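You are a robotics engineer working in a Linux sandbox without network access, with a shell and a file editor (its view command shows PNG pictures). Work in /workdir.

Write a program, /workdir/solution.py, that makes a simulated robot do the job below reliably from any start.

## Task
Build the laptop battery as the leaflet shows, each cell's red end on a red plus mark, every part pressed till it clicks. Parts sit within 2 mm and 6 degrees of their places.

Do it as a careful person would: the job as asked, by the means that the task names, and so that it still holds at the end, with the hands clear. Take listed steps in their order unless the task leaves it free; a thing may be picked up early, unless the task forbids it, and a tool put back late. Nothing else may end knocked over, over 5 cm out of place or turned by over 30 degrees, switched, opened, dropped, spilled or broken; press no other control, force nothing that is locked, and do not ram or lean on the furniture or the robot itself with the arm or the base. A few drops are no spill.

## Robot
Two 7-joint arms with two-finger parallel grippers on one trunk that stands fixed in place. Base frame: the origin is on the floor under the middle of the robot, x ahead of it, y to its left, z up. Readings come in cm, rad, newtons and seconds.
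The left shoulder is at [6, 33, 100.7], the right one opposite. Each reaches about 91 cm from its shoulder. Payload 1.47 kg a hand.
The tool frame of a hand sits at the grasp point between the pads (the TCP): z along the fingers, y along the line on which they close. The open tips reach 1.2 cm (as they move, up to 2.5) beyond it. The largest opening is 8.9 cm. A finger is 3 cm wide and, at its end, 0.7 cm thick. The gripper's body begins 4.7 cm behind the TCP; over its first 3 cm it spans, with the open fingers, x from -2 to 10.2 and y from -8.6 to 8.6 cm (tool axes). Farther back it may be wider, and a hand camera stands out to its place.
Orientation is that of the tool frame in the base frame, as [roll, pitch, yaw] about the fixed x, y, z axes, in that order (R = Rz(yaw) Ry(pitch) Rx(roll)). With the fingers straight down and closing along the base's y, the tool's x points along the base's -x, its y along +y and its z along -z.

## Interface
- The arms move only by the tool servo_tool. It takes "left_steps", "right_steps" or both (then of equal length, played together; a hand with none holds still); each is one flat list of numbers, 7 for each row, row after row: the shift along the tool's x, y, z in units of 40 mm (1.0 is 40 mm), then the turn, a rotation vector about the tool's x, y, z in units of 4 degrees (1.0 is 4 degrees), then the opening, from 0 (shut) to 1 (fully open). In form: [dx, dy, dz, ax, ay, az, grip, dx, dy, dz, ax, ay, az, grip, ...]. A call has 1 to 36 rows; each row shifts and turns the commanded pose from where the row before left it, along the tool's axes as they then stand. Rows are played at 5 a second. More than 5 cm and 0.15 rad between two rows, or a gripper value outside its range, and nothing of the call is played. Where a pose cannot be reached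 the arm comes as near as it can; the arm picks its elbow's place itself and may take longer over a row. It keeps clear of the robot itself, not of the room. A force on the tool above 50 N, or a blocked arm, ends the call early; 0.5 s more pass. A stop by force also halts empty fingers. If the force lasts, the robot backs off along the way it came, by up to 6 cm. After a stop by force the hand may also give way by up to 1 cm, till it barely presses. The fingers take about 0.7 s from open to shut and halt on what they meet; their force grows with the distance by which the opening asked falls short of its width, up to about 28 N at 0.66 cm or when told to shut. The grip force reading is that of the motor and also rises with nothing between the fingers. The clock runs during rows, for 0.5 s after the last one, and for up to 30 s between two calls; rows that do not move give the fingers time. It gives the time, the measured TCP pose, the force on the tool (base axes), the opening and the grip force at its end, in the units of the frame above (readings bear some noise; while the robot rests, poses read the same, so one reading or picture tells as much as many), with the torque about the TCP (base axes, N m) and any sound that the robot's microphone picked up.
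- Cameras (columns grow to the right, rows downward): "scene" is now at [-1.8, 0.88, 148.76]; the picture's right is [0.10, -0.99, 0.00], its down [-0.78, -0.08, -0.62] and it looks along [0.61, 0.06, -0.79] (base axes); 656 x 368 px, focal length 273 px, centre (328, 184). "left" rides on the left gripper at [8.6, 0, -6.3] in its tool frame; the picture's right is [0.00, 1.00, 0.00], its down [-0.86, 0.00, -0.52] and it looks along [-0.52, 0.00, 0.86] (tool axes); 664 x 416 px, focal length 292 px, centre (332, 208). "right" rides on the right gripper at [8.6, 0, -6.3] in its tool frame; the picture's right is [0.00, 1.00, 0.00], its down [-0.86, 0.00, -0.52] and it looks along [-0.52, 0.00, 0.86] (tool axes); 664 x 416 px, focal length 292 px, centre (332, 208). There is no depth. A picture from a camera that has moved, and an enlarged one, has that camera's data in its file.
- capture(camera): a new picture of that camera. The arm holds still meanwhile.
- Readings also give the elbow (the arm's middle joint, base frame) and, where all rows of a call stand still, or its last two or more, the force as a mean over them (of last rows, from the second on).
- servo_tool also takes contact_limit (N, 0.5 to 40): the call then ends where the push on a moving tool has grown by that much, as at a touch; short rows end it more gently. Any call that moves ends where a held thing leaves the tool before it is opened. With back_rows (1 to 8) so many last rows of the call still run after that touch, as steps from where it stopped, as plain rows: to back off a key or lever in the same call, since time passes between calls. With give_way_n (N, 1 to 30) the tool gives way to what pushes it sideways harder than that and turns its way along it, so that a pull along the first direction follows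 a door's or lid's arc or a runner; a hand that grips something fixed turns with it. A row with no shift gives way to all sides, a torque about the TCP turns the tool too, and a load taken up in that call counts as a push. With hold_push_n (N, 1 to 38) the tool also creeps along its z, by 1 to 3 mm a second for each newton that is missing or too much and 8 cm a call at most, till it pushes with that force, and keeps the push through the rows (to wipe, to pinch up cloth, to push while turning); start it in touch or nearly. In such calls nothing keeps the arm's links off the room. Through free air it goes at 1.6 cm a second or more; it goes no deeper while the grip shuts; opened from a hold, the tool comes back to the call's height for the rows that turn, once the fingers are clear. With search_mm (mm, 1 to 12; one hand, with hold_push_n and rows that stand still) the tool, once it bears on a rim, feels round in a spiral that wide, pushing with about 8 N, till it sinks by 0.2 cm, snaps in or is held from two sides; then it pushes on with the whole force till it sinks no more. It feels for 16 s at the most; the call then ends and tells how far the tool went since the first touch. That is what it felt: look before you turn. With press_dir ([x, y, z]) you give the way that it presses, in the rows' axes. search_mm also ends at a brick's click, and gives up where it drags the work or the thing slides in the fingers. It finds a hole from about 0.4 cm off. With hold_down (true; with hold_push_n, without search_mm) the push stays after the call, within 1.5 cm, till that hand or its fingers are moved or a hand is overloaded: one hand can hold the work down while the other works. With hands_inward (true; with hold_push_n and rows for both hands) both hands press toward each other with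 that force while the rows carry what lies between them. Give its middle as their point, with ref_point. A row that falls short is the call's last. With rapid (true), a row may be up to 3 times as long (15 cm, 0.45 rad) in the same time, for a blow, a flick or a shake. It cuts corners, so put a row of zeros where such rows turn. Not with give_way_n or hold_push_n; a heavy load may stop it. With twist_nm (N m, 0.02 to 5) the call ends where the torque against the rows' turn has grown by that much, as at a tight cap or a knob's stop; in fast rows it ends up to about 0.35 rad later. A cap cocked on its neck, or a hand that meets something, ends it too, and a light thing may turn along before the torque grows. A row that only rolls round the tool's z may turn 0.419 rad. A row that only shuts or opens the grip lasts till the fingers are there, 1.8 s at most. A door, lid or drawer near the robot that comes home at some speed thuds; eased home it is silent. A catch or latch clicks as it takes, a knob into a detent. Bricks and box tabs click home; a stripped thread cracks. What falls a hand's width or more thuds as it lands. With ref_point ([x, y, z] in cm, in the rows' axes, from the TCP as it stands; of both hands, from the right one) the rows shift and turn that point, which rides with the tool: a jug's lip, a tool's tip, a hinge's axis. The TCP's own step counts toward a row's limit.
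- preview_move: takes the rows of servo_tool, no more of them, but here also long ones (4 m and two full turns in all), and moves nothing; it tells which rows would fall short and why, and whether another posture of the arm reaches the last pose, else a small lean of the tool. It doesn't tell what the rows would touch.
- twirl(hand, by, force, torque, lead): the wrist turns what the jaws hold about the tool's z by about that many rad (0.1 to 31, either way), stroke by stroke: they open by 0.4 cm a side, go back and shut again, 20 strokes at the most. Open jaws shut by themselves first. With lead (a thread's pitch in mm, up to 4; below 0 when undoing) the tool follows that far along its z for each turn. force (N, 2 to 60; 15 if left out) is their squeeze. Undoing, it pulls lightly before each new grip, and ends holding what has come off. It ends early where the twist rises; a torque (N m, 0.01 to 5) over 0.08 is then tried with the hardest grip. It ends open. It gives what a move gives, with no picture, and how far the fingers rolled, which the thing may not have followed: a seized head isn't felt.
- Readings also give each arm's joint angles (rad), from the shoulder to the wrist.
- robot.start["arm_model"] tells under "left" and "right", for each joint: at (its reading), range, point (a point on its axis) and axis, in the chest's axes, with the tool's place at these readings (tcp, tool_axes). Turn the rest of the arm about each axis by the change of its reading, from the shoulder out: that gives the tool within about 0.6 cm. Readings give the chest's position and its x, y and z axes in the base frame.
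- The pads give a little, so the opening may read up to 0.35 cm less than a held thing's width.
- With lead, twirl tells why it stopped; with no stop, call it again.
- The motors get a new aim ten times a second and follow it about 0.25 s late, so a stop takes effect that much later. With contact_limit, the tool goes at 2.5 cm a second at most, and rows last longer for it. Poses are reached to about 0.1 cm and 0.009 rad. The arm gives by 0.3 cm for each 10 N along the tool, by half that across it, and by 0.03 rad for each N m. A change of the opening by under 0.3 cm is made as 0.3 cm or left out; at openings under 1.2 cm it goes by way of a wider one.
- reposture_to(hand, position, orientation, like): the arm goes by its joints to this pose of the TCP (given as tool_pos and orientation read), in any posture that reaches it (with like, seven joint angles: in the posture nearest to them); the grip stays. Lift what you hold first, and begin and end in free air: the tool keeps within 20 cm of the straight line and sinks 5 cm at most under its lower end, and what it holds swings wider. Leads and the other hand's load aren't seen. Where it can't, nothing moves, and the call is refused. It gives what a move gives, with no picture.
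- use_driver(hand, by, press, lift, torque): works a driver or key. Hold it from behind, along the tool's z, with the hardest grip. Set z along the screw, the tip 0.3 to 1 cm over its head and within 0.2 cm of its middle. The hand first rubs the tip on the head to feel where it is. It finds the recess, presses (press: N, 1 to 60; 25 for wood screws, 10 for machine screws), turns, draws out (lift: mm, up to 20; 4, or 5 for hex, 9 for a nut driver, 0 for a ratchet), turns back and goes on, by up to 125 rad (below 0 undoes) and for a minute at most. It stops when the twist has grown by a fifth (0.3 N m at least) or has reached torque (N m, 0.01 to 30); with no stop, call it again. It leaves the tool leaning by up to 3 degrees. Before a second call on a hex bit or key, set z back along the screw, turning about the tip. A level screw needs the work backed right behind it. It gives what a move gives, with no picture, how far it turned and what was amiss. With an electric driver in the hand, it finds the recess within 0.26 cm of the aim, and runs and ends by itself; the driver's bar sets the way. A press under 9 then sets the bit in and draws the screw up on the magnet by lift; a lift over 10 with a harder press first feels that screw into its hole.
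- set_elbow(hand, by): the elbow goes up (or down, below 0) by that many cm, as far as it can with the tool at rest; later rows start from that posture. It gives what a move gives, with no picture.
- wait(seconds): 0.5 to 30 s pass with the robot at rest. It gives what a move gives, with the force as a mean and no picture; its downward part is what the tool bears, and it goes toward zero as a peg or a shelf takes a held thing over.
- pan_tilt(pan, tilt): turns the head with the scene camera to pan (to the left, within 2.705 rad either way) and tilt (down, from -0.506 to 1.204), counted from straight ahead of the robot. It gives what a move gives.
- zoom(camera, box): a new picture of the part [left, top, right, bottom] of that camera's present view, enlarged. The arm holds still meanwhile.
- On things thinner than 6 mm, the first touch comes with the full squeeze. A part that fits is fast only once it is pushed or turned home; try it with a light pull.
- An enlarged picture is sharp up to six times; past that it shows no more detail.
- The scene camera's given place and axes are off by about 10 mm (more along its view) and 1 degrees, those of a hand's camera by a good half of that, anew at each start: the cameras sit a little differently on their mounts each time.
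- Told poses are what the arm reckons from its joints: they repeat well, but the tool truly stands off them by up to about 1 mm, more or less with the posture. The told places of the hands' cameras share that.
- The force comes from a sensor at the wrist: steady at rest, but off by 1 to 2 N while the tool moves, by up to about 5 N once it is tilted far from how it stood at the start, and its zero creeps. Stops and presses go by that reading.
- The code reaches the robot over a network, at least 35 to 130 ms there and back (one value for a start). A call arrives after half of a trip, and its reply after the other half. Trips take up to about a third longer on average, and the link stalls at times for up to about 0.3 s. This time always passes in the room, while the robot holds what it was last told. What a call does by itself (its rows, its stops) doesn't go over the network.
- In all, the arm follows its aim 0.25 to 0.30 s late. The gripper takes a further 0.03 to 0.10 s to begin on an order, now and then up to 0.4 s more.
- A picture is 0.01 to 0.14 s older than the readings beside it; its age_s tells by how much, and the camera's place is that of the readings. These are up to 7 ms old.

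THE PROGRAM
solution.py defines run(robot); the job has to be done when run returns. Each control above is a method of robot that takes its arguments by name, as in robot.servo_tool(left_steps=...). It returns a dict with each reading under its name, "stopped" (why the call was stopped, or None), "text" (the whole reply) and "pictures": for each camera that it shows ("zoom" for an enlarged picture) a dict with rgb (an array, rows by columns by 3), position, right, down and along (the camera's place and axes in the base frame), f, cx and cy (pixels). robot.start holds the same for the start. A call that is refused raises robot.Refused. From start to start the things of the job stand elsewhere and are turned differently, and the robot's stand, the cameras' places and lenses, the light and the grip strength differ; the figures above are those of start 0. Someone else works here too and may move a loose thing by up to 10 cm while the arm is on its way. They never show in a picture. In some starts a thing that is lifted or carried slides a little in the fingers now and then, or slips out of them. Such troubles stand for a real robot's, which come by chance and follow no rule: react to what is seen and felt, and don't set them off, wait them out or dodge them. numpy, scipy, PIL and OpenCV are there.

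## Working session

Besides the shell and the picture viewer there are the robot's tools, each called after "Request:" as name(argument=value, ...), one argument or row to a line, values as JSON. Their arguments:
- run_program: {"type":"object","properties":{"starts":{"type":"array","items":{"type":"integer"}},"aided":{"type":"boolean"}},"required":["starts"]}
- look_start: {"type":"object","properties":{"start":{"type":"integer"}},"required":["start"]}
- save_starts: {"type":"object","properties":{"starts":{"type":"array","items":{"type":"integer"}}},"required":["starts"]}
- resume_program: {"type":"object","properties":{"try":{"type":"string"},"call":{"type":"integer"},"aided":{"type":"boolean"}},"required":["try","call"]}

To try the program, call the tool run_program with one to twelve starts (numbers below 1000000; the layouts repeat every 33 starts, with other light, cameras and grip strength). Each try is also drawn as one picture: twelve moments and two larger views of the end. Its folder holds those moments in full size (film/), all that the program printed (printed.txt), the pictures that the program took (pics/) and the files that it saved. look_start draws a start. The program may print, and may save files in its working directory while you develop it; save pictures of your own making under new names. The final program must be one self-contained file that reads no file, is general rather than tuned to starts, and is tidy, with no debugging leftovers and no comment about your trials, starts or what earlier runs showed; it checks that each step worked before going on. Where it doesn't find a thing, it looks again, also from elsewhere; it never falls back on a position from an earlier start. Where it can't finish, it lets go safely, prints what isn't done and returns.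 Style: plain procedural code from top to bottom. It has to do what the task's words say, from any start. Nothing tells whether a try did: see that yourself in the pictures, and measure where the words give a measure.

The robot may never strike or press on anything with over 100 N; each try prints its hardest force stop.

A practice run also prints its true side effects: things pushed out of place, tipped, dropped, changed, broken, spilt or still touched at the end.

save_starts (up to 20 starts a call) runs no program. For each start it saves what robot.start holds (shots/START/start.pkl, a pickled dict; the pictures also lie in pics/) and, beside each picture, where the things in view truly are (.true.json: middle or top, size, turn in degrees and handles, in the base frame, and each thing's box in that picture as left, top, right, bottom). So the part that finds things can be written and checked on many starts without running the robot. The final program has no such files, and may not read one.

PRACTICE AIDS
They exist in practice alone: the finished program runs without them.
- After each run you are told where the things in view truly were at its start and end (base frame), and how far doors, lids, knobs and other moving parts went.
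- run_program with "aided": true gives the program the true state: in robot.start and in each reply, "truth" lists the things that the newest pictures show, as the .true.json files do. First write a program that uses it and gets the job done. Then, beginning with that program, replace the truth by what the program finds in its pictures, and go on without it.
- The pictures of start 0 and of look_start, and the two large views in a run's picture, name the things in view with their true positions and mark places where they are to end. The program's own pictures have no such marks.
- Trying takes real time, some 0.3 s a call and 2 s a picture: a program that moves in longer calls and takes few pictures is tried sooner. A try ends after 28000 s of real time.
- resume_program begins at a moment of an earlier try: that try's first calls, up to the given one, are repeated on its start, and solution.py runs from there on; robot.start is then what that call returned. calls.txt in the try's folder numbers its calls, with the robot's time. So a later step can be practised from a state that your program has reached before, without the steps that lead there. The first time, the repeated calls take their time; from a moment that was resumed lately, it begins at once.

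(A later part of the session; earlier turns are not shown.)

```bash
cd /workdir; cat src/i_plan.py src/z_dev.py
```

```text
# ---------------------------------------------------------------- choosing a grasp

def within_reach(hand, *goals):
    return all(posture(hand, goal) is not None for goal in goals)


def seating_poses(kind, seat, held, leeway=0.0):
    """The tool poses that put the held part into the seat with the fingers clear of the tray."""
    in_part = inverse(held)
    width = 2 * np.abs(in_part[:3, 1]) @ (RIDGE_HALF if kind == "lid" else HALF[kind])
    tips = apply(in_part, grid((-1.6, 1.6), (0,), (tip_reach(width),)))
    lowest, least, most = SEAT_GRIP[kind]
    crosswise = abs(in_part[1, 1]) > 0.9 or kind in ("block", "foot") and abs(in_part[0, 1]) > 0.9
    if (not crosswise or in_part[2, 2] > -0.87 or tips[:, 2].min() < lowest - 0.05 - leeway
            or not least - 0.1 - leeway < tips[:, 0].mean() < most + 0.1 + leeway):
        return []
    return [seat @ turned("z", yaw) @ in_part for yaw in ((0, 180) if kind == "foot" else (0,))]


def resting_pitches(kind, held, width):
    """The tool pitches at which the held part can be set down, with their costs, best first.
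    A part that does not end upright will have to be rolled over again."""
    options = []
    for pitch in range(-20, 70, 5):
        tool = tool_turn(0, pitch)
        up = (tool @ held)[2, :3]
        if kind == "cell":
            up = np.array([up[0], 0.0, np.hypot(up[1], up[2])])
        # The part settles on the face through which its weight points.
        leaning = np.abs(up) / HALF[kind]
        other, face = np.argsort(leaning)[1:]
        tilt = np.degrees(np.arccos(min(abs(up[face]), 1.0)))
        settles = leaning[other] < 0.65 * leaning[face] and tilt < (35 if kind in ("block", "foot") else 12)
        rolls = (1.6, 1, 0 if up[2] > 0 else 2)[face]
        drop = bottom(kind, tool @ held) - apply(tool, grid((-1.6, 1.6), (0,), (tip_reach(width),)))[:, 2].min()
        if settles and drop < 0.15:
            options.append((8 * rolls + 0.08 * tilt + 0.01 * abs(pitch) + 5 * max(drop + 0.1, 0), pitch))
    return sorted(options)


def bottom(kind, frame):
    """The height of the part's lowest point."""
    if kind == "cell":
        return frame[2, 3] - abs(frame[2, 0]) * HALF[kind][0] - np.hypot(*frame[2, 1:3]) * HALF[kind][1]
    return frame[2, 3] - np.abs(frame[2, :3]) @ HALF[kind]


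def grip_frames(kind, frame):
    """The pairs of faces that the fingers can take: a frame with y across them and z
    upward, the half sizes in that frame, and whether they are a cell's round sides."""
    middle, half = {"lid": (RIDGE_MIDDLE, RIDGE_HALF), "board": ((0, 0, 0), (3.0, 0.8, 0.4))}.get(kind, ((0, 0, 0), HALF[kind]))
    axes = np.vstack([np.eye(3), -np.eye(3)])
    for across in axes[[1, 4]] if kind in ("lid", "board") else axes:
        up = max((axis for axis in axes if axis @ across == 0), key=lambda axis: frame[2, :3] @ axis)
        if abs(frame[2, :3] @ across) < 0.62:
            turn = np.stack([np.cross(across, up), across, up], axis=1)
            yield frame @ pose(middle, turn), np.abs(turn.T) @ half, kind == "cell" and across[0] == 0


def grasp_options(part):
    """Every grasp that takes enough of the part and clears its surroundings, cheapest first:
    (cost, tool pose, opening, width, the part's pose in the tool's frame once gripped)."""
    kind = part["kind"]
    heights = height_map(without=part)
    tight, roomy = widened(heights, 0.1), widened(heights, 0.4)
    lowest = SEAT_GRIP[kind][0] - (RIDGE_MIDDLE[2] if kind == "lid" else 0)
    shifts = {"lid": (0, 1.8, 3.7), "board": (0, 0.7, 1.4, 2.1), "cell": (0, 0.9, 1.8)}.get(kind, (0, 0.5, 1.0))
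    pitches = (0, 7, 14, 21, 28) + (45, 55) * (kind in ("block", "foot"))
    options = []
    for frame, half, round_sides in grip_frames(kind, part["pose"]):
        width = 2 * half[1]
        rolls = (0, 7, 14, 20) if round_sides else (0, 3, 6) if kind == "lid" else (0, 6)
        roll_cost = 0.04 if round_sides else 0.5 if kind == "lid" else 0.2
        face = (grid(np.linspace(-half[0], half[0], 27), (0,), np.linspace(-0.24, 0, 5)) if round_sides else
                grid(np.linspace(-half[0], half[0], 27), (half[1],), np.linspace(-half[2], half[2], 9)))
        face_area = 2 * half[0] * (0.53 if round_sides else 2 * half[2])
        choices = grid(np.unique(np.outer(pitches, (1, -1))), np.unique(np.outer(rolls, (1, -1))),
                       np.unique(np.outer(shifts, (1, -1))), lowest + np.array([-0.75, -0.45, -0.2, 0, 0.15, 0.35]))
        pitch, roll, shift, low = choices.T
        turns = Rotation.from_euler("XY", np.c_[180 + roll, pitch], degrees=True).as_matrix()
        for gap, gap_cost in ((0.6, 0.0), (0.3, 0.4)):
            opening = width + 2 * gap
            fingers = np.einsum("nij,pj->npi", turns, finger_points(opening, width))
            depth = (low - fingers[..., 2].min(axis=1)) / turns[:, 2, 2]
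            origins = np.outer(shift, (1, 0, 0)) + depth[:, None] * turns[:, :, 2]
            areas = []
            for side in (1, -1):
                on_pad = np.einsum("nji,npj->npi", turns, face * (1, side, 1) - origins[:, None])
                covered = ramp(np.abs(on_pad[..., 0]), 1.65, 1.45) * ramp(on_pad[..., 2] - tip_reach(width), -0.05, -0.15)
                areas.append(covered.mean(axis=1) * face_area)
            area = np.min(areas, axis=0)
            fingers = apply(frame, fingers + origins[:, None])
            body = apply(frame, np.einsum("nij,pj->npi", turns, body_points(opening)) + origins[:, None])
            allowed = (area > 0.5) & (headroom(tight, fingers).min(axis=1) > 0.08) & (headroom(roomy, body).min(axis=1) > 0)
            cost = (gap_cost + 0.025 * np.abs(pitch) + roll_cost * np.abs(roll) + 0.2 * np.abs(shift)
                    + 3 * np.maximum(1.1 - area, 0) + 0.3 * np.abs(low - lowest) + 0.3 * (width > 2.2)
                    + 1.5 * ramp(headroom(roomy, fingers).min(axis=1), 0.14, 0.0))
            for k in np.flatnonzero(allowed):
                square = pose((shift[k], 0, 0)) @ tool_turn(0, pitch[k]) @ pose((0, 0, depth[k]))
                options.append((cost[k], frame @ pose(origins[k], turns[k]), opening, width,
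                                inverse(frame @ square) @ part["pose"]))
    return sorted(options, key=lambda option: option[0])


def backed_off(tool, by):
    """The tool moved as nearly upward as it can with the part staying between the fingers."""
    way = np.array([0.0, 0.0, 1.0]) - tool[2, 1] * tool[:3, 1]
    return pose(by * way / np.linalg.norm(way)) @ tool


def plan_grasp(part, seat):
    """The cheapest grasp and hand, preferring those from which the part can go straight
    into its seat: (hand, tool pose, opening, width, held pose), or None."""
    kind, best, least = part["kind"], None, np.inf
    for cost, tool, opening, width, held in grasp_options(part):
        if cost >= least:
            break
        cost += 2 * sum(np.linalg.norm((tool - missed) * (3, 3, 3, 1)) < 0.9 for missed in world["missed"])
        for hand in HANDS:
            own = cost + 0.2 * (hand != world["hand"])
            if own >= least or np.linalg.norm(apply(tool, (0, 0, -24.7)) - arms[hand]["point"][0]) > 73:
                continue
            goals = seating_poses(kind, tray[hand] @ pose(seat), held)
            direct = any(within_reach(hand, goal, raised(goal, HOVER)) for goal in goals)
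            if not direct and own + RELAY_COST < least:
                own += RELAY_COST + min([option[0] for option in resting_pitches(kind, held, width)] + [np.inf])
            elif not direct:
                continue
            if own < least and within_reach(hand, tool, backed_off(tool, APPROACH)):
                best, least = (hand, tool, opening, width, held), own
    return best


def resting_places(hand, kind, held, width):
    """Tool poses that lay the held part on a free stretch of the work board, best first."""
    heights = height_map()
    flat = np.abs(heights) < 0.01
    room = -cv2.distanceTransform(flat.astype(np.uint8), cv2.DIST_L2, 5) * MAP_CELL
    heights = widened(heights, 0.4)
    hand_points = np.vstack([finger_points(width + 1.2, width)[::3] + (0, 0, -0.3), body_points(width + 1.2)])
    spots = apply(world["bench"], grid(np.arange(-30, 31, 1.5), np.arange(-16, 13, 1.0), (0,)))
    remote = np.array([max(span(either, spot) for either in HANDS) for spot in spots])
    spot_cost = 0.15 * np.maximum(remote - 62, 0) + 0.01 * np.linalg.norm(spots - world["bench"][:3, 3], axis=1)
    for laid in world["laid"]:
        spot_cost += 0.4 * (np.linalg.norm(spots - laid[:3, 3], axis=1) < 4)
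    options = []
    for cost, pitch in resting_pitches(kind, held, width)[:3]:
        for yaw in range(0, 360, 30):
            turn = tool_turn(yaw, pitch)
            tool = pose(-(turn @ held)[:3, 3] * (1, 1, 0) - (0, 0, bottom(kind, turn @ held))) @ turn
            outline_points = apply(tool, cargo_points(kind, held)) * (1, 1, 0)
            free = headroom(room, spots[:, None] + outline_points).min(axis=1)
            fits = headroom(heights, spots[:, None] + apply(tool, hand_points)).min(axis=1) > 0
            costs = cost + spot_cost + np.maximum(2.6 - free, 0) + 0.1 * abs(np.sin(np.radians(2 * yaw)))
            order = [k for k in np.argsort(costs) if fits[k] and free[k] > 0.5]
            options += [(costs[k], pose(spots[k]) @ tool) for k in order[:40:4]]
    for _, tool in sorted(options, key=lambda option: option[0]):
        if within_reach(hand, tool, raised(tool, HOVER + 0.5)):
            yield tool




import pickle, time, traceback
_run = run
def run(robot):
    G = globals(); views = []; R2 = lambda v, n=2: np.round(np.asarray(v, float), n).tolist()
    t0 = time.time()
    if robot.start['clock'] < 1: G['RESUME'] = None
    def say(*a): print('[%4.0f]' % now.get('clock', 0), *a)
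    def wrap(name, after):
        f = G[name]
        def w(*a, **k):
            r = f(*a, **k); after(r, *a, **k); return r
        G[name] = w
    def tr(kind, frame):
        c = apply(frame, (0, 0, .45 * (kind == 'lid')))
        T = [t for t in now.get('truth') or [] if t['name'].split()[-1] == kind and 'work' not in t['name']]
        if not T: return ''
        t = min(T, key=lambda t: np.linalg.norm(t['centre'] - c))
        return 'ERR %s yaw %.0f tilt %s/%.0f' % (R2(c - t['centre']), (heading(frame[:3, 0]) - t['yaw'] + 90) % 180 - 90, t['tilt'], angle(frame[:3, 2], (0, 0, 1)))
    last = {'fit': (np.eye(4), 0)}
    def ph(v, robot, hand, points=None):
        if 'bench' in world:
            v['n'] = len(views)
            views.append({**v, 'rgb': cv2.imencode('.png', np.round(v['rgb'] * white[hand]).astype(np.uint8))[1], 'free': None, 'opening': now[hand + '_opening'], 'truth': now.get('truth'), 'by': traceback.extract_stack()[-3].name + '/' + traceback.extract_stack()[-4].name, 'clock': now['clock'], 'aim': aim[hand]})
    wrap('photograph', ph)
    def fp(r, kind, guess, vs, slack, reach=0.6, swell=0):
        last['fit'] = r; last.setdefault('all', []).append(r[1])
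        if 'n' in vs[-1] and r[1] > views[vs[-1]['n']].get('share', -1): views[vs[-1]['n']].update(kind=kind, guess=guess, fit=r[0], share=r[1])
    wrap('fit_part', fp)
    wrap('prepare', lambda r, robot: say('prepared', {h: R2(tray[h][:3, 3]) for h in HANDS}))
    wrap('survey', lambda r, robot, wide=False: say('SURVEY', wide, ''.join(p['kind'][:2] + ' ' for p in world['loose'])))
    wrap('examine', lambda r, robot, hand, part: say('examine', hand, part['kind'], R2((r or part)['pose'][:3, 3], 1), 'v%d' % len(views), 'FAILED' if r is None else tr(r['kind'], r['pose']), 'sh %.2f' % last['fit'][1]))
    wrap('plan_grasp', lambda r, part, seat: say(' plan', 'NO PLAN' if r is None else '%s w%.1f gap%.1f lean%.0f roll%.0f tip%s' % (r[0], r[3], (r[2] - r[3]) / 2, angle(-r[1][:3, 2], (0, 0, 1)), np.degrees(np.arcsin(r[1][2, 1])), R2(apply(inverse(r[4]), (0, 0, tip_reach(r[3])))))))
    wrap('pick', lambda r, robot, hand, part, *a: say(' pick', 'ok' if r else 'FAILED', 'sh %.2f' % last['fit'][1], 'shift', R2(last['fit'][0][:3, 3] - part['pose'][:3, 3]), 'open', now[hand + '_opening'], now.get('stopped')))
    def mh(r, robot, hand, kind, held, width):
        if r is None: return say(' held NONE', now[hand + '_opening'], 'v%d' % (len(views) - 1), R2(last['all'][-9:]))
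        d = inverse(held) @ r; views[-1].update(held=held, width=width)
        say(' held v%d' % (len(views) - 1), R2(d[:3, 3]), R2(Rotation.from_matrix(d[:3, :3]).as_rotvec(degrees=True), 1), 'sh %.2f/%.2f' % (last['all'][-18], max(last['all'][-18:])), tr(kind, pose(aim[hand][:3, 3], views[-1]['tool'][:3, :3]) @ r), 'off', R2(views[-1]['tool'][:3, 3] - aim[hand][:3, 3]))
    wrap('measure_held', mh)
    def fe(r, robot, hand, goal, step=0):
        if 'bench' in world and (r or step == 0): say('  feel', r, 'over seat', R2(read_tool(hand)[:3, 3] - goal[:3, 3] - (0, 0, .5)), R2(force_on(hand), 1))
    wrap('feel', fe)
    forces = []
    wrap('force_on', lambda r, hand: forces.append(r))
    wrap('press', lambda r, robot, hand, rest, n, low: say('  press' if n > 20 else '  EASE to %.2f' % (read_tool(hand)[2, 3] - low), 'clicked' if clicks else 'SILENT' if n > 20 else '', [R2(f - rest, 0) for f in forces[-3:]]))
    wrap('insert', lambda r, robot, hand, kind, seat, *a: say(' insert', r.upper() if r != 'in' else r))
    def si(r, robot, kind, seat):
        hand = world['hand']
        d = inverse(tray[hand] @ pose(seat)) @ last['fit'][0]
        say(' check v%d' % (len(views) - 1), r, R2(d[:3, 3]), R2(Rotation.from_matrix(d[:3, :3]).as_rotvec(degrees=True), 1), 'sh %.2f' % last['fit'][1], tr(kind, last['fit'][0]))
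    wrap('sits_in_seat', si)
    def tk(r, reply):
        if reply.get('stopped') and 'as much as was asked' not in reply['stopped'] and 'sank and bears' not in reply['stopped']: say('   STOPPED', reply['stopped'][:150])
        if reply.get('heard') and reply['heard'] != 'snap': say('   HEARD', reply['heard'])
    wrap('take_readings', tk)
    calls = [RESUME[2] if RESUME else 0]
    spent = {}
    class Counted:
        def __getattr__(self, name):
            f = getattr(robot, name)
            if name == 'start' and RESUME:
                import glob, json
                return {'pictures': {h: {**json.load(open(min(glob.glob('/workdir/runs/%s*/pics/000_%s.json' % (RESUME[0], h)), key=len))), 'rgb': np.zeros((416, 664, 3))} for h in HANDS}}
            if name in ('start', 'Refused'): return f
            def c(*a, **k):
                calls[0] += 1; t = time.time()
                try: return f(*a, **k)
                finally: spent[name] = spent.get(name, np.zeros(2)) + (1, time.time() - t)
            return c
    inst = G['install']; state = ('tray', 'lens', 'mount', 'white', 'arms', 'world', 'aim', 'jaws')
    def install(robot, kind, seat):
        n = len(world['seated'])
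        if n >= STOP: return False
        if RESUME and any(np.allclose(apply(world['bench'], seat), p['pose'][:3, 3]) for p in world['seated']): return True
        pickle.dump({k: G[k] for k in state}, open('snap%d.pkl' % n, 'wb'))
        say('== step', n, kind, 'call', calls[0])
        return inst(robot, kind, seat)
    G['install'] = install
    ins = G['insert']; count = [0]
    def insert(*a):
        count[0] += 1
        if count[0] > len(world['seated']) + SPARE: raise RuntimeError('too many inserts')
        return ins(*a)
    G['insert'] = insert
    rng = np.random.default_rng(int(abs(robot.start['left_tool_pos'][0] * 1000)) + SEED)
    go = G['go_over']; drops = []
    def go_over(robot, hand, goal, cargo=np.zeros((0, 3))):
        if len(cargo) and np.linalg.norm(goal[:3, 3] - aim[hand][:3, 3]) > 3 and rng.random() < DROP and drops.count(len(world['seated'])) < 1:
            drops.append(len(world['seated']))
            part = rng.choice([0.0, 0.5, 0.7, 0.85, 0.93, 1.0])
            js = np.array(now[hand + '_joint angles']); je = posture(hand, goal)
            mid = forward(hand, js + part * (je - js))[0]
            ok = part == 0 or travel(robot, hand, mid, cargo)
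            w = now[hand + '_opening']
            set_jaws(robot, hand, w + 0.8); servo(robot, hand, raised(aim[hand], 3)); set_jaws(robot, hand, 0.0)
            say('   TESTDROP', part, ok, R2(apply(inverse(world['bench']), apply(mid, (0, 0, 2.5))), 1))
            return False
        return go(robot, hand, goal, cargo)
    G['go_over'] = go_over
    if RESUME:
        import glob
        d = pickle.load(open(min(glob.glob('/workdir/runs/%s*/snap%d.pkl' % RESUME[:2]), key=len), 'rb'))
        for k in state: G[k].update(d[k])
        world.setdefault('laid', [])
        count[0] = len(world['seated'])
        take_readings(robot.start)
        for h in HANDS:
            if np.linalg.norm(aim[h] - read_tool(h)) > 0.5: aim[h], jaws[h] = read_tool(h), now[h + '_opening']
        def first(robot, wide=False): G['survey'] = sv
        G['prepare'], sv, G['survey'] = lambda robot: None, G['survey'], first
    try:
        _run(Counted())
    finally:
        print('real %.0f s, cpu %.0f' % (time.time() - t0, time.process_time()), {k: R2(v, 0) for k, v in spent.items()})
        pickle.dump(dict(views=views, tray=tray, lens=lens, mount=mount, white=white, arms=arms, world=world), open('log.pkl', 'wb'))
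```

```bash
cd /workdir; cat src/j_act.py; cat /tmp/ed.py dev/ds.py dev/show.py; cat /tmp/t1.py
```

```text
# ---------------------------------------------------------------- handling a part

def slack_in(frame, slack):
    """The slack, given along and about the axes that the frame is stated in, in the frame's own axes."""
    return (np.reshape(slack, (2, 3)) @ frame[:3, :3] ** 2).ravel()


def holding(hand, width):
    return abs(now[hand + "_opening"] - width) < 0.45


def ease_off(robot, hand):
    sunk = read_tool(hand)[2, 3] - aim[hand][2, 3]
    if sunk > 0.12:
        servo(robot, hand, raised(aim[hand], sunk))


def let_go(robot, hand, opening, rise):
    set_jaws(robot, hand, min(opening, FULL_OPENING))
    servo(robot, hand, backed_off(aim[hand], rise), step=0.8)


def pick(robot, hand, part, tool, opening, width, level):
    """Takes the part and lifts its underside to the level; tells whether it is in the hand."""
    kind = part["kind"]
    take_over(robot, hand)
    set_jaws(robot, hand, opening)
    if not travel(robot, hand, backed_off(tool, APPROACH)):
        world["missed"].append(tool)
        return False
    view = picture_of(robot, hand, kind, part["pose"], 1.5)
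    frame, share = fit_part(kind, part["pose"], [view], slack_in(part["pose"], (1, 1, 0.03, 0.7, 0.7, 15)))
    if share < 0.45 or np.linalg.norm(frame[:3, 3] - part["pose"][:3, 3]) > 0.6:
        return False
    tool = frame @ inverse(part["pose"]) @ tool
    servo(robot, hand, backed_off(tool, APPROACH - 1))
    servo(robot, hand, tool, step=0.3, contact_limit=5)
    if np.linalg.norm(read_tool(hand)[:3, 3] - tool[:3, 3]) < 0.3:
        set_jaws(robot, hand, 0.0)
    if jaws[hand] > 0 or not holding(hand, width):
        world["missed"].append(tool)
        let_go(robot, hand, opening, APPROACH)
        return False
    world["loose"] = [other for other in world["loose"] if other is not part]
    clicks.clear()
    servo(robot, hand, raised(aim[hand], max(level - bottom(kind, frame), 2.0)), step=0.6)
    return True


def fit_held(kind, view, held, width):
    """The held part's pose in the view, and how well it fits.  One view tells little about
    distance, so a slide in the fingers is believed only on clear evidence."""
    slack = slack_in(held, (0.4, 0.15, 0.25, 5.0 if kind == "lid" else 0.7, 3.0, 1.5))
    pad = pose((0, 0, tip_reach(width) - 0.3))
    fits = []
    for x, z, pitch in grid((0, -0.6, 0.6), (0, 0.4), (0, -12, 12)):
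        slid = pad @ pose((x, 0, z)) @ turned("y", pitch) @ inverse(pad) @ held
        frame, share = fit_part(kind, view["tool"] @ slid, [view], slack, swell=0.05)
        fits.append((share - 0.13 * np.hypot(x, z) - 0.007 * abs(pitch), frame, share))
    return max(fits, key=lambda fit: fit[0])[1:]


def measure_held(robot, hand, kind, held, width):
    """The part's pose relative to the commanded tool as a picture shows it, or None if it is gone."""
    if not holding(hand, width):
        return None
    view = picture_of(robot, hand, kind, aim[hand] @ held, 1.2)
    frame, share = fit_held(kind, view, held, width)
    commanded = pose(aim[hand][:3, 3], view["tool"][:3, :3])
    return inverse(commanded) @ frame if share > 0.35 and holding(hand, width) else None


def set_down(robot, hand, kind, held, width):
    """Lays the held part on a free spot, or where the hand is if no such spot can be reached."""
    cargo = cargo_points(kind, held)
    for tool in itertools.islice(resting_places(hand, kind, held, width), 12):
        if travel(robot, hand, raised(tool, HOVER + 0.5), cargo):
            break
    if holding(hand, width):
        height = bottom(kind, aim[hand] @ held) - world["bench"][2, 3]
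        feel(robot, hand, raised(aim[hand], -height - 1.2))
        world["laid"].append(read_tool(hand) @ held)
        world["loose"].append({"kind": kind, "pose": world["laid"][-1]})
    let_go(robot, hand, width + 1.2, APPROACH)


def force_on(hand):
    return np.array(now[hand + "_contact_force"])


def press(robot, hand, at_rest, newtons, lowest):
    """Pushes down from a touch, yielding sideways, until a click, that force or that height."""
    for _ in range(30):
        push = force_on(hand) - at_rest
        if clicks or push[2] > newtons or read_tool(hand)[2, 3] < lowest:
            return
        servo(robot, hand, pose((*np.clip(0.012 * push[:2], -0.06, 0.06), -0.12)) @ aim[hand])


def over_seat(hand, goal):
    return read_tool(hand)[2, 3] - goal[2, 3]


def press_home(robot, kind, seat):
    """Presses on the part with shut fingers, unless it lies too high to be in its seat.
    Tells whether it was pressed."""
    top = RIDGE_MIDDLE[2] + RIDGE_HALF[2] if kind == "lid" else HALF[kind][2]
    for lean, hand in itertools.product((0, 12, -12), hands_in_turn()):
        tips = tray[hand] @ pose(seat) @ pose((0, 0, top + 0.7 * abs(np.sin(np.radians(lean)))))
        goals = [tips @ tool_turn(yaw, roll=lean) @ pose((0, 0, -tip_reach(0))) for yaw in (0, 180)]
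        for goal in sorted(goals, key=lambda goal: -goal[:3, 0] @ aim[hand][:3, 0]):
            if not within_reach(hand, goal):
                continue
            take_over(robot, hand)
            set_jaws(robot, hand, 0.0)
            if go_over(robot, hand, raised(goal, 2.5)):
                at_rest = force_on(hand)
                high = feel(robot, hand, raised(goal, PROUD[kind] + 0.4), step=0.2)
                low = not high and feel(robot, hand, raised(goal, -0.5), step=0.06)
                low = low and over_seat(hand, goal) < PROUD[kind] + 0.28
                if low:
                    press(robot, hand, at_rest, HARDEST_PRESS, goal[2, 3] - 1.0)
                servo(robot, hand, raised(goal, HOVER), step=0.8)
                return low
    return False


def go_over(robot, hand, goal, cargo=np.zeros((0, 3))):
    """Makes a small correction in a straight line and a long move by the joints."""
    if np.linalg.norm(goal[:3, 3] - aim[hand][:3, 3]) < 2.5 and np.linalg.norm(goal[:3, :3] - aim[hand][:3, :3]) < 0.4:
        return servo(robot, hand, goal)
    return travel(robot, hand, goal, cargo)


def lower_into(robot, hand, kind, goal, width):
    """Lowers the held part into its seat and lets go; tells whether it went in.
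    Where it comes to rest on a rim, it is eased down, or else tried a little to each side."""
    at_rest = force_on(hand)
    along, across = tray[hand][:3, :2].T
    # The block goes down a little ahead of its stop rib and is then slid back to it.
    ahead, axes = (0.25 * along, [across]) if kind == "block" else (0 * along, [across, along])
    for offset in [0 * along] + [side * by * axis for by in (0.09, 0.18, 0.27) for axis in axes for side in (1, -1)]:
        spot = pose(ahead + offset) @ goal
        servo(robot, hand, raised(spot, PROUD[kind] + 1.5))
        touched = feel(robot, hand, raised(spot, -0.5))
        if not touched or not holding(hand, width) or over_seat(hand, goal) > 1.6:
            break
        if over_seat(hand, goal) > PROUD[kind] + 0.25:
            press(robot, hand, at_rest, 9, goal[2, 3] + PROUD[kind] + 0.1)
        if over_seat(hand, goal) < PROUD[kind] + 0.3:
            ease_off(robot, hand)
            if kind == "block":
                feel(robot, hand, pose((0, 0, 0.15) - ahead) @ aim[hand], step=0.06)
                # Opened between the contact plates, the fingers would wedge there and lift the tray.
                servo(robot, hand, raised(aim[hand], 0.2))
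            let_go(robot, hand, width + 0.6, HOVER)
            return True
        servo(robot, hand, raised(spot, over_seat(hand, goal) + 0.4))
    servo(robot, hand, raised(goal, HOVER))
    return False


def insert(robot, hand, kind, seat, held, width):
    """Brings the held part into its seat.  Gives "in", "lost", or "set down" where it has
    to be taken again."""
    target = tray[hand] @ pose(seat)
    measured = False
    for _ in range(7):
        goals = [goal for goal in seating_poses(kind, target, held, 0.3) if within_reach(hand, goal)]
        goals.sort(key=lambda goal: -goal[:3, 0] @ aim[hand][:3, 0])
        goal = next((goal for goal in goals if go_over(robot, hand, raised(goal, HOVER), cargo_points(kind, held))), None)
        if goal is None or not holding(hand, width):
            break
        if measured and lower_into(robot, hand, kind, goal, width):
            return "in"
        if not measured:
            seen = measure_held(robot, hand, kind, held, width)
            if seen is None:
                break
            held = seen
        measured = not measured
    if not holding(hand, width):
        return "lost"
    set_down(robot, hand, kind, held, width)
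    return "set down"


# ---------------------------------------------------------------- the steps of the leaflet

def lies_in(kind, frame, target, proud):
    """Whether the part lies level in its seat, no higher over it than proud."""
    local = inverse(target) @ frame
    turn = angle(local[:3, 0], (1, 0, 0))
    turn = min(turn, 180 - turn) if kind == "foot" else turn
    upright = kind == "cell" or angle(local[:3, 2], (0, 0, 1)) < 8
    return np.linalg.norm(local[:2, 3]) < 0.35 and abs(local[2, 3]) < proud + 0.35 and turn < 6 and upright


def sits_in_seat(robot, kind, seat):
    """Looks from two or more sides whether the part sits in its seat."""
    for hand in hands_in_turn():
        target = tray[hand] @ pose(seat)
        along, views = heading(target[:3, 0]), []
        take_over(robot, hand)
        set_jaws(robot, hand, FULL_OPENING)
        for sides, pitch in (((90, -90), CAMERA_PITCH), ((-90, 90), 5), ((0, 180), 5), ((180, 0), 5)):
            if look_from(robot, hand, target[:3, 3], 22, along + np.array(sides), pitch):
                views.append(picture_of(robot, hand, kind, target, 2.5))
            if len(views) > 1:
                frame, share = fit_part(kind, target, views, (1, 1, 1, 0.1 if kind == "cell" else 3, 3, 10), 0.4)
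                if share > 0.4 and lies_in(kind, frame, target, 0.1):
                    return True
    return False


def choose_part(kind, seat, spurned):
    """The loose part of this kind to take next, and the hand to look at it with."""
    place = apply(world["bench"], seat)

    def effort(choice):
        part, hand = choice
        middle = part["pose"][:3, 3]
        local = apply(inverse(world["bench"]), middle)
        on_tray = np.all(np.abs(local[:2]) < np.array(HALF["tray"][:2]) + 0.5)
        off_board = local[2] < 0.3
        far = max(span(hand, middle), span(hand, place)) > 71
        tries = sum(np.linalg.norm(middle - spot) < 2 for spot in spurned)
        return span(hand, middle) + 0.1 * span(hand, place) + 10 * far + 30 * (off_board + tries) - 50 * on_tray

    return min(((part, hand) for part in world["loose"] if part["kind"] == kind for hand in HANDS),
               key=effort, default=(None, None))


def install(robot, kind, seat):
    """Puts one part of this kind into the seat; tells whether it clicked home there."""
    spurned, surveys, pressed = [], 0, False
    clicks.clear()
    world["laid"].clear()
    for _ in range(18):
        part, hand = choose_part(kind, seat, spurned)
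        found = part and examine(robot, hand, part)
        if not found:
            spurned += [part["pose"][:3, 3]] if part else []
            survey(robot, wide=surveys % 2 == 1)
            surveys += 1
            continue
        placed = lies_in(kind, found["pose"], tray[hand] @ pose(seat), PROUD[kind])
        if placed and (clicks or not pressed):
            world["loose"] = [other for other in world["loose"] if other is not found]
            outcome = "in"
        else:
            if placed and kind == "foot":
                # A foot that lies in its seat and does not click lies on its back.
                found["pose"] = found["pose"] @ turned("x", 180)
            plan = plan_grasp(found, seat)
            if plan is None:
                spurned.append(found["pose"][:3, 3])
                continue
            hand, tool, opening, width, held = plan
            if not pick(robot, hand, found, tool, opening, width, bottom(kind, world["bench"] @ pose(seat)) + HOVER):
                continue
            outcome, pressed = insert(robot, hand, kind, seat, held, width), False
        if outcome == "in":
            world["seated"].append({"kind": kind, "pose": world["bench"] @ pose(seat)})
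            pressed = bool(clicks) or press_home(robot, kind, seat)
            if clicks and sits_in_seat(robot, kind, seat):
                return True
            world["loose"].append(world["seated"].pop())
        elif outcome == "lost":
            survey(robot)
    return False


def stand_clear(robot):
    """Lays down whatever a hand still holds and draws both arms back."""
    for hand in HANDS:
        try:
            if jaws[hand] == 0 and now[hand + "_opening"] > 0.5:
                servo(robot, hand, raised(aim[hand], -20), step=0.5, contact_limit=3.5)
                let_go(robot, hand, now[hand + "_opening"] + 0.6, APPROACH)
            park(robot, hand)
        except (RuntimeError, robot.Refused) as trouble:
            print("Stopped:", trouble)


def run(robot):
    steps = [(kind, seat) for kind in SEATS for seat in SEATS[kind]]
    try:
        prepare(robot)
        survey(robot)
        while steps and install(robot, *steps[0]):
            steps.pop(0)
    except (RuntimeError, robot.Refused) as trouble:
        print("Stopped:", trouble)
    stand_clear(robot)
    print("Not done: " + ", ".join(kind for kind, _ in steps) if steps else "The battery is built.")
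def sub(f,a,b):
    s=open('/workdir/src/'+f).read(); assert s.count(a)==1,(f,a,s.count(a)); open('/workdir/src/'+f,'w').write(s.replace(a,b))
def func(f,name,new):
    import re
    s=open('/workdir/src/'+f).read()
    m=re.search(r'^def %s\(.*?(?=^def |^# ---|\Z)'%name,s,re.S|re.M); assert m,(f,name)
    tail='\n\n\n' if new and m.end()<len(s) else '\n' if new else ''
    open('/workdir/src/'+f,'w').write(s[:m.start()]+new.strip('\n')+tail+s[m.end():])
import pickle, numpy as np, glob, sys, cv2
sys.path.insert(0,'/workdir/dev')
def build(*names):
    g={}
    src=''.join(open('/workdir/src/%s.py'%n).read() for n in names)
    exec(compile(src,'sol','exec'),g)
    return g
def load(run,g):
    d=pickle.load(open('/workdir/runs/%s/log.pkl'%run,'rb'))
    for k in ('tray','lens','mount','white','arms'):
        g[k].clear(); g[k].update(d[k])
    for v in d['log']:
        v['raw']=v['rgb']; v['rgb']=v['rgb'].astype(np.float32)/d['white'][v['hand']]
    return d
def u8(img,gain=190,gamma=1.0):
    return np.clip((np.maximum(img,0)**gamma)*gain,0,255).astype(np.uint8)
def save(name,img):
    cv2.imwrite('/workdir/pics/'+name,img[...,::-1])
RUNS=['009_start5']+['010_start%d'%s for s in (0,2,6,7,8,13,17)]
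def draw(g,v,kind,P,col=(255,0,255),im=None):
    if im is None: im=u8(v['rgb']).copy()
    for c,p in g['SURFACES'][kind]:
        px=g['project'](v,g['apply'](P,p))-0.5
        cv2.polylines(im,[np.round(cv2.convexHull(px.astype(np.float32))*16).astype(np.int32)],True,col,1,cv2.LINE_AA,4)
    return im
def pairs(d):
    L=d['log']
    for a,b in zip(L,L[1:]):
        if isinstance(a['tag'],tuple) and a['tag'][0]=='top' and isinstance(b['tag'],tuple) and b['tag'][0]=='pre':
            t=a['tag'][1]; yield t['name'].split()[-1],t,a,b
ALL=('a_head','b_arm','c_cam','d_travel','e_cal','f_see','g_map','h_look','i_plan','j_act')
def loadrun(run,g):
    f=sorted(glob.glob('/workdir/runs/%s*/log.pkl'%run),key=len)[0]
    d=pickle.load(open(f,'rb'))
    for k in ('tray','lens','mount','white','arms','world'):
        g[k].clear(); g[k].update(d[k])
    return d
def view(d,g,n):
    v=dict(d['views'][n]); v['rgb']=cv2.imdecode(v['rgb'],1).astype(np.float32)/d['white'][v['hand']]
    v['free']=g['finger_mask'](v,v['opening']); return v
def sheet(ims,cols,name='m.png',scale=1):
    ims=[cv2.resize(i,(int(664*scale),int(416*scale)),interpolation=cv2.INTER_AREA) for i in ims]
    while len(ims)%cols: ims.append(ims[0]*0)
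    save(name,np.vstack([np.hstack(ims[i:i+cols]) for i in range(0,len(ims),cols)]))
import sys; sys.path.insert(0,'/workdir/dev')
from ds import *
g=build(*ALL); d=loadrun(sys.argv[1],g); ims=[]
for n in map(int,sys.argv[4:]):
    v=view(d,g,n); im=u8(v['rgb'],200,0.8).copy()
    if 'fit' in v: draw(g,v,v['kind'],v['fit'],im=im)
    cv2.putText(im,'%d %s %s %.2f'%(n,v['by'],v.get('kind',''),v.get('share',0)),(4,20),0,0.65,(255,0,0),2)
    ims.append(im)
sheet(ims,int(sys.argv[2]),scale=float(sys.argv[3]))
import sys,time; sys.path.insert(0,'/workdir/dev')
from ds import *
g=build(*ALL); d=loadrun('019_start1',g); globals().update(g)
print([p['kind'] for p in world['seated']], [p['kind'] for p in world['loose']], world['bench'][:3,3], heading(world['bench'][:3,0]))
world['missed']=[]; world['laid']=[]
seat=SEATS['foot'][1]
def test(name,P):
    part={'kind':'foot','pose':P}; world['loose']=[part]
    t=time.time(); r=plan_grasp(part,seat)
    if r is None: print(name,'NONE'); return
    hand,tool,opening,width,held=r
    world['loose']=[]
    direct=bool(seating_poses('foot',tray[hand]@pose(seat),held))
    print(name,hand,'w',width,'lean %.0f'%angle(-tool[:3,2],(0,0,1)),'tip',np.round(apply(inverse(held),(0,0,tip_reach(width))),2),'direct',direct,[(round(c,2),p) for c,p in resting_pitches('foot',held,width)[:3]],'%.1fs'%(time.time()-t))
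    for k,tl in enumerate(resting_places(hand,'foot',held,width)):
        print('    place',np.round((tl@held)[:3,3],1),'lean %.0f'%angle(-tl[:3,2],(0,0,1)),'up',np.round((tl@held)[2,:3],2),'j',np.round(posture(hand,tl),2))
        break
B=world['bench']
test('seat inv',B@pose(seat)@turned('x',180))
for xy in ((0,-6),(20,10),(-20,10)):
  for yaw in (0,90):
    test('board inv %s %d'%(xy,yaw),B@pose((*xy,0.55))@turned('zx',[yaw,180]))
    test('board side',B@pose((*xy,0.8))@turned('zx',[yaw,90]))
    test('board end',B@pose((*xy,1.2))@turned('zy',[yaw,90]))
```

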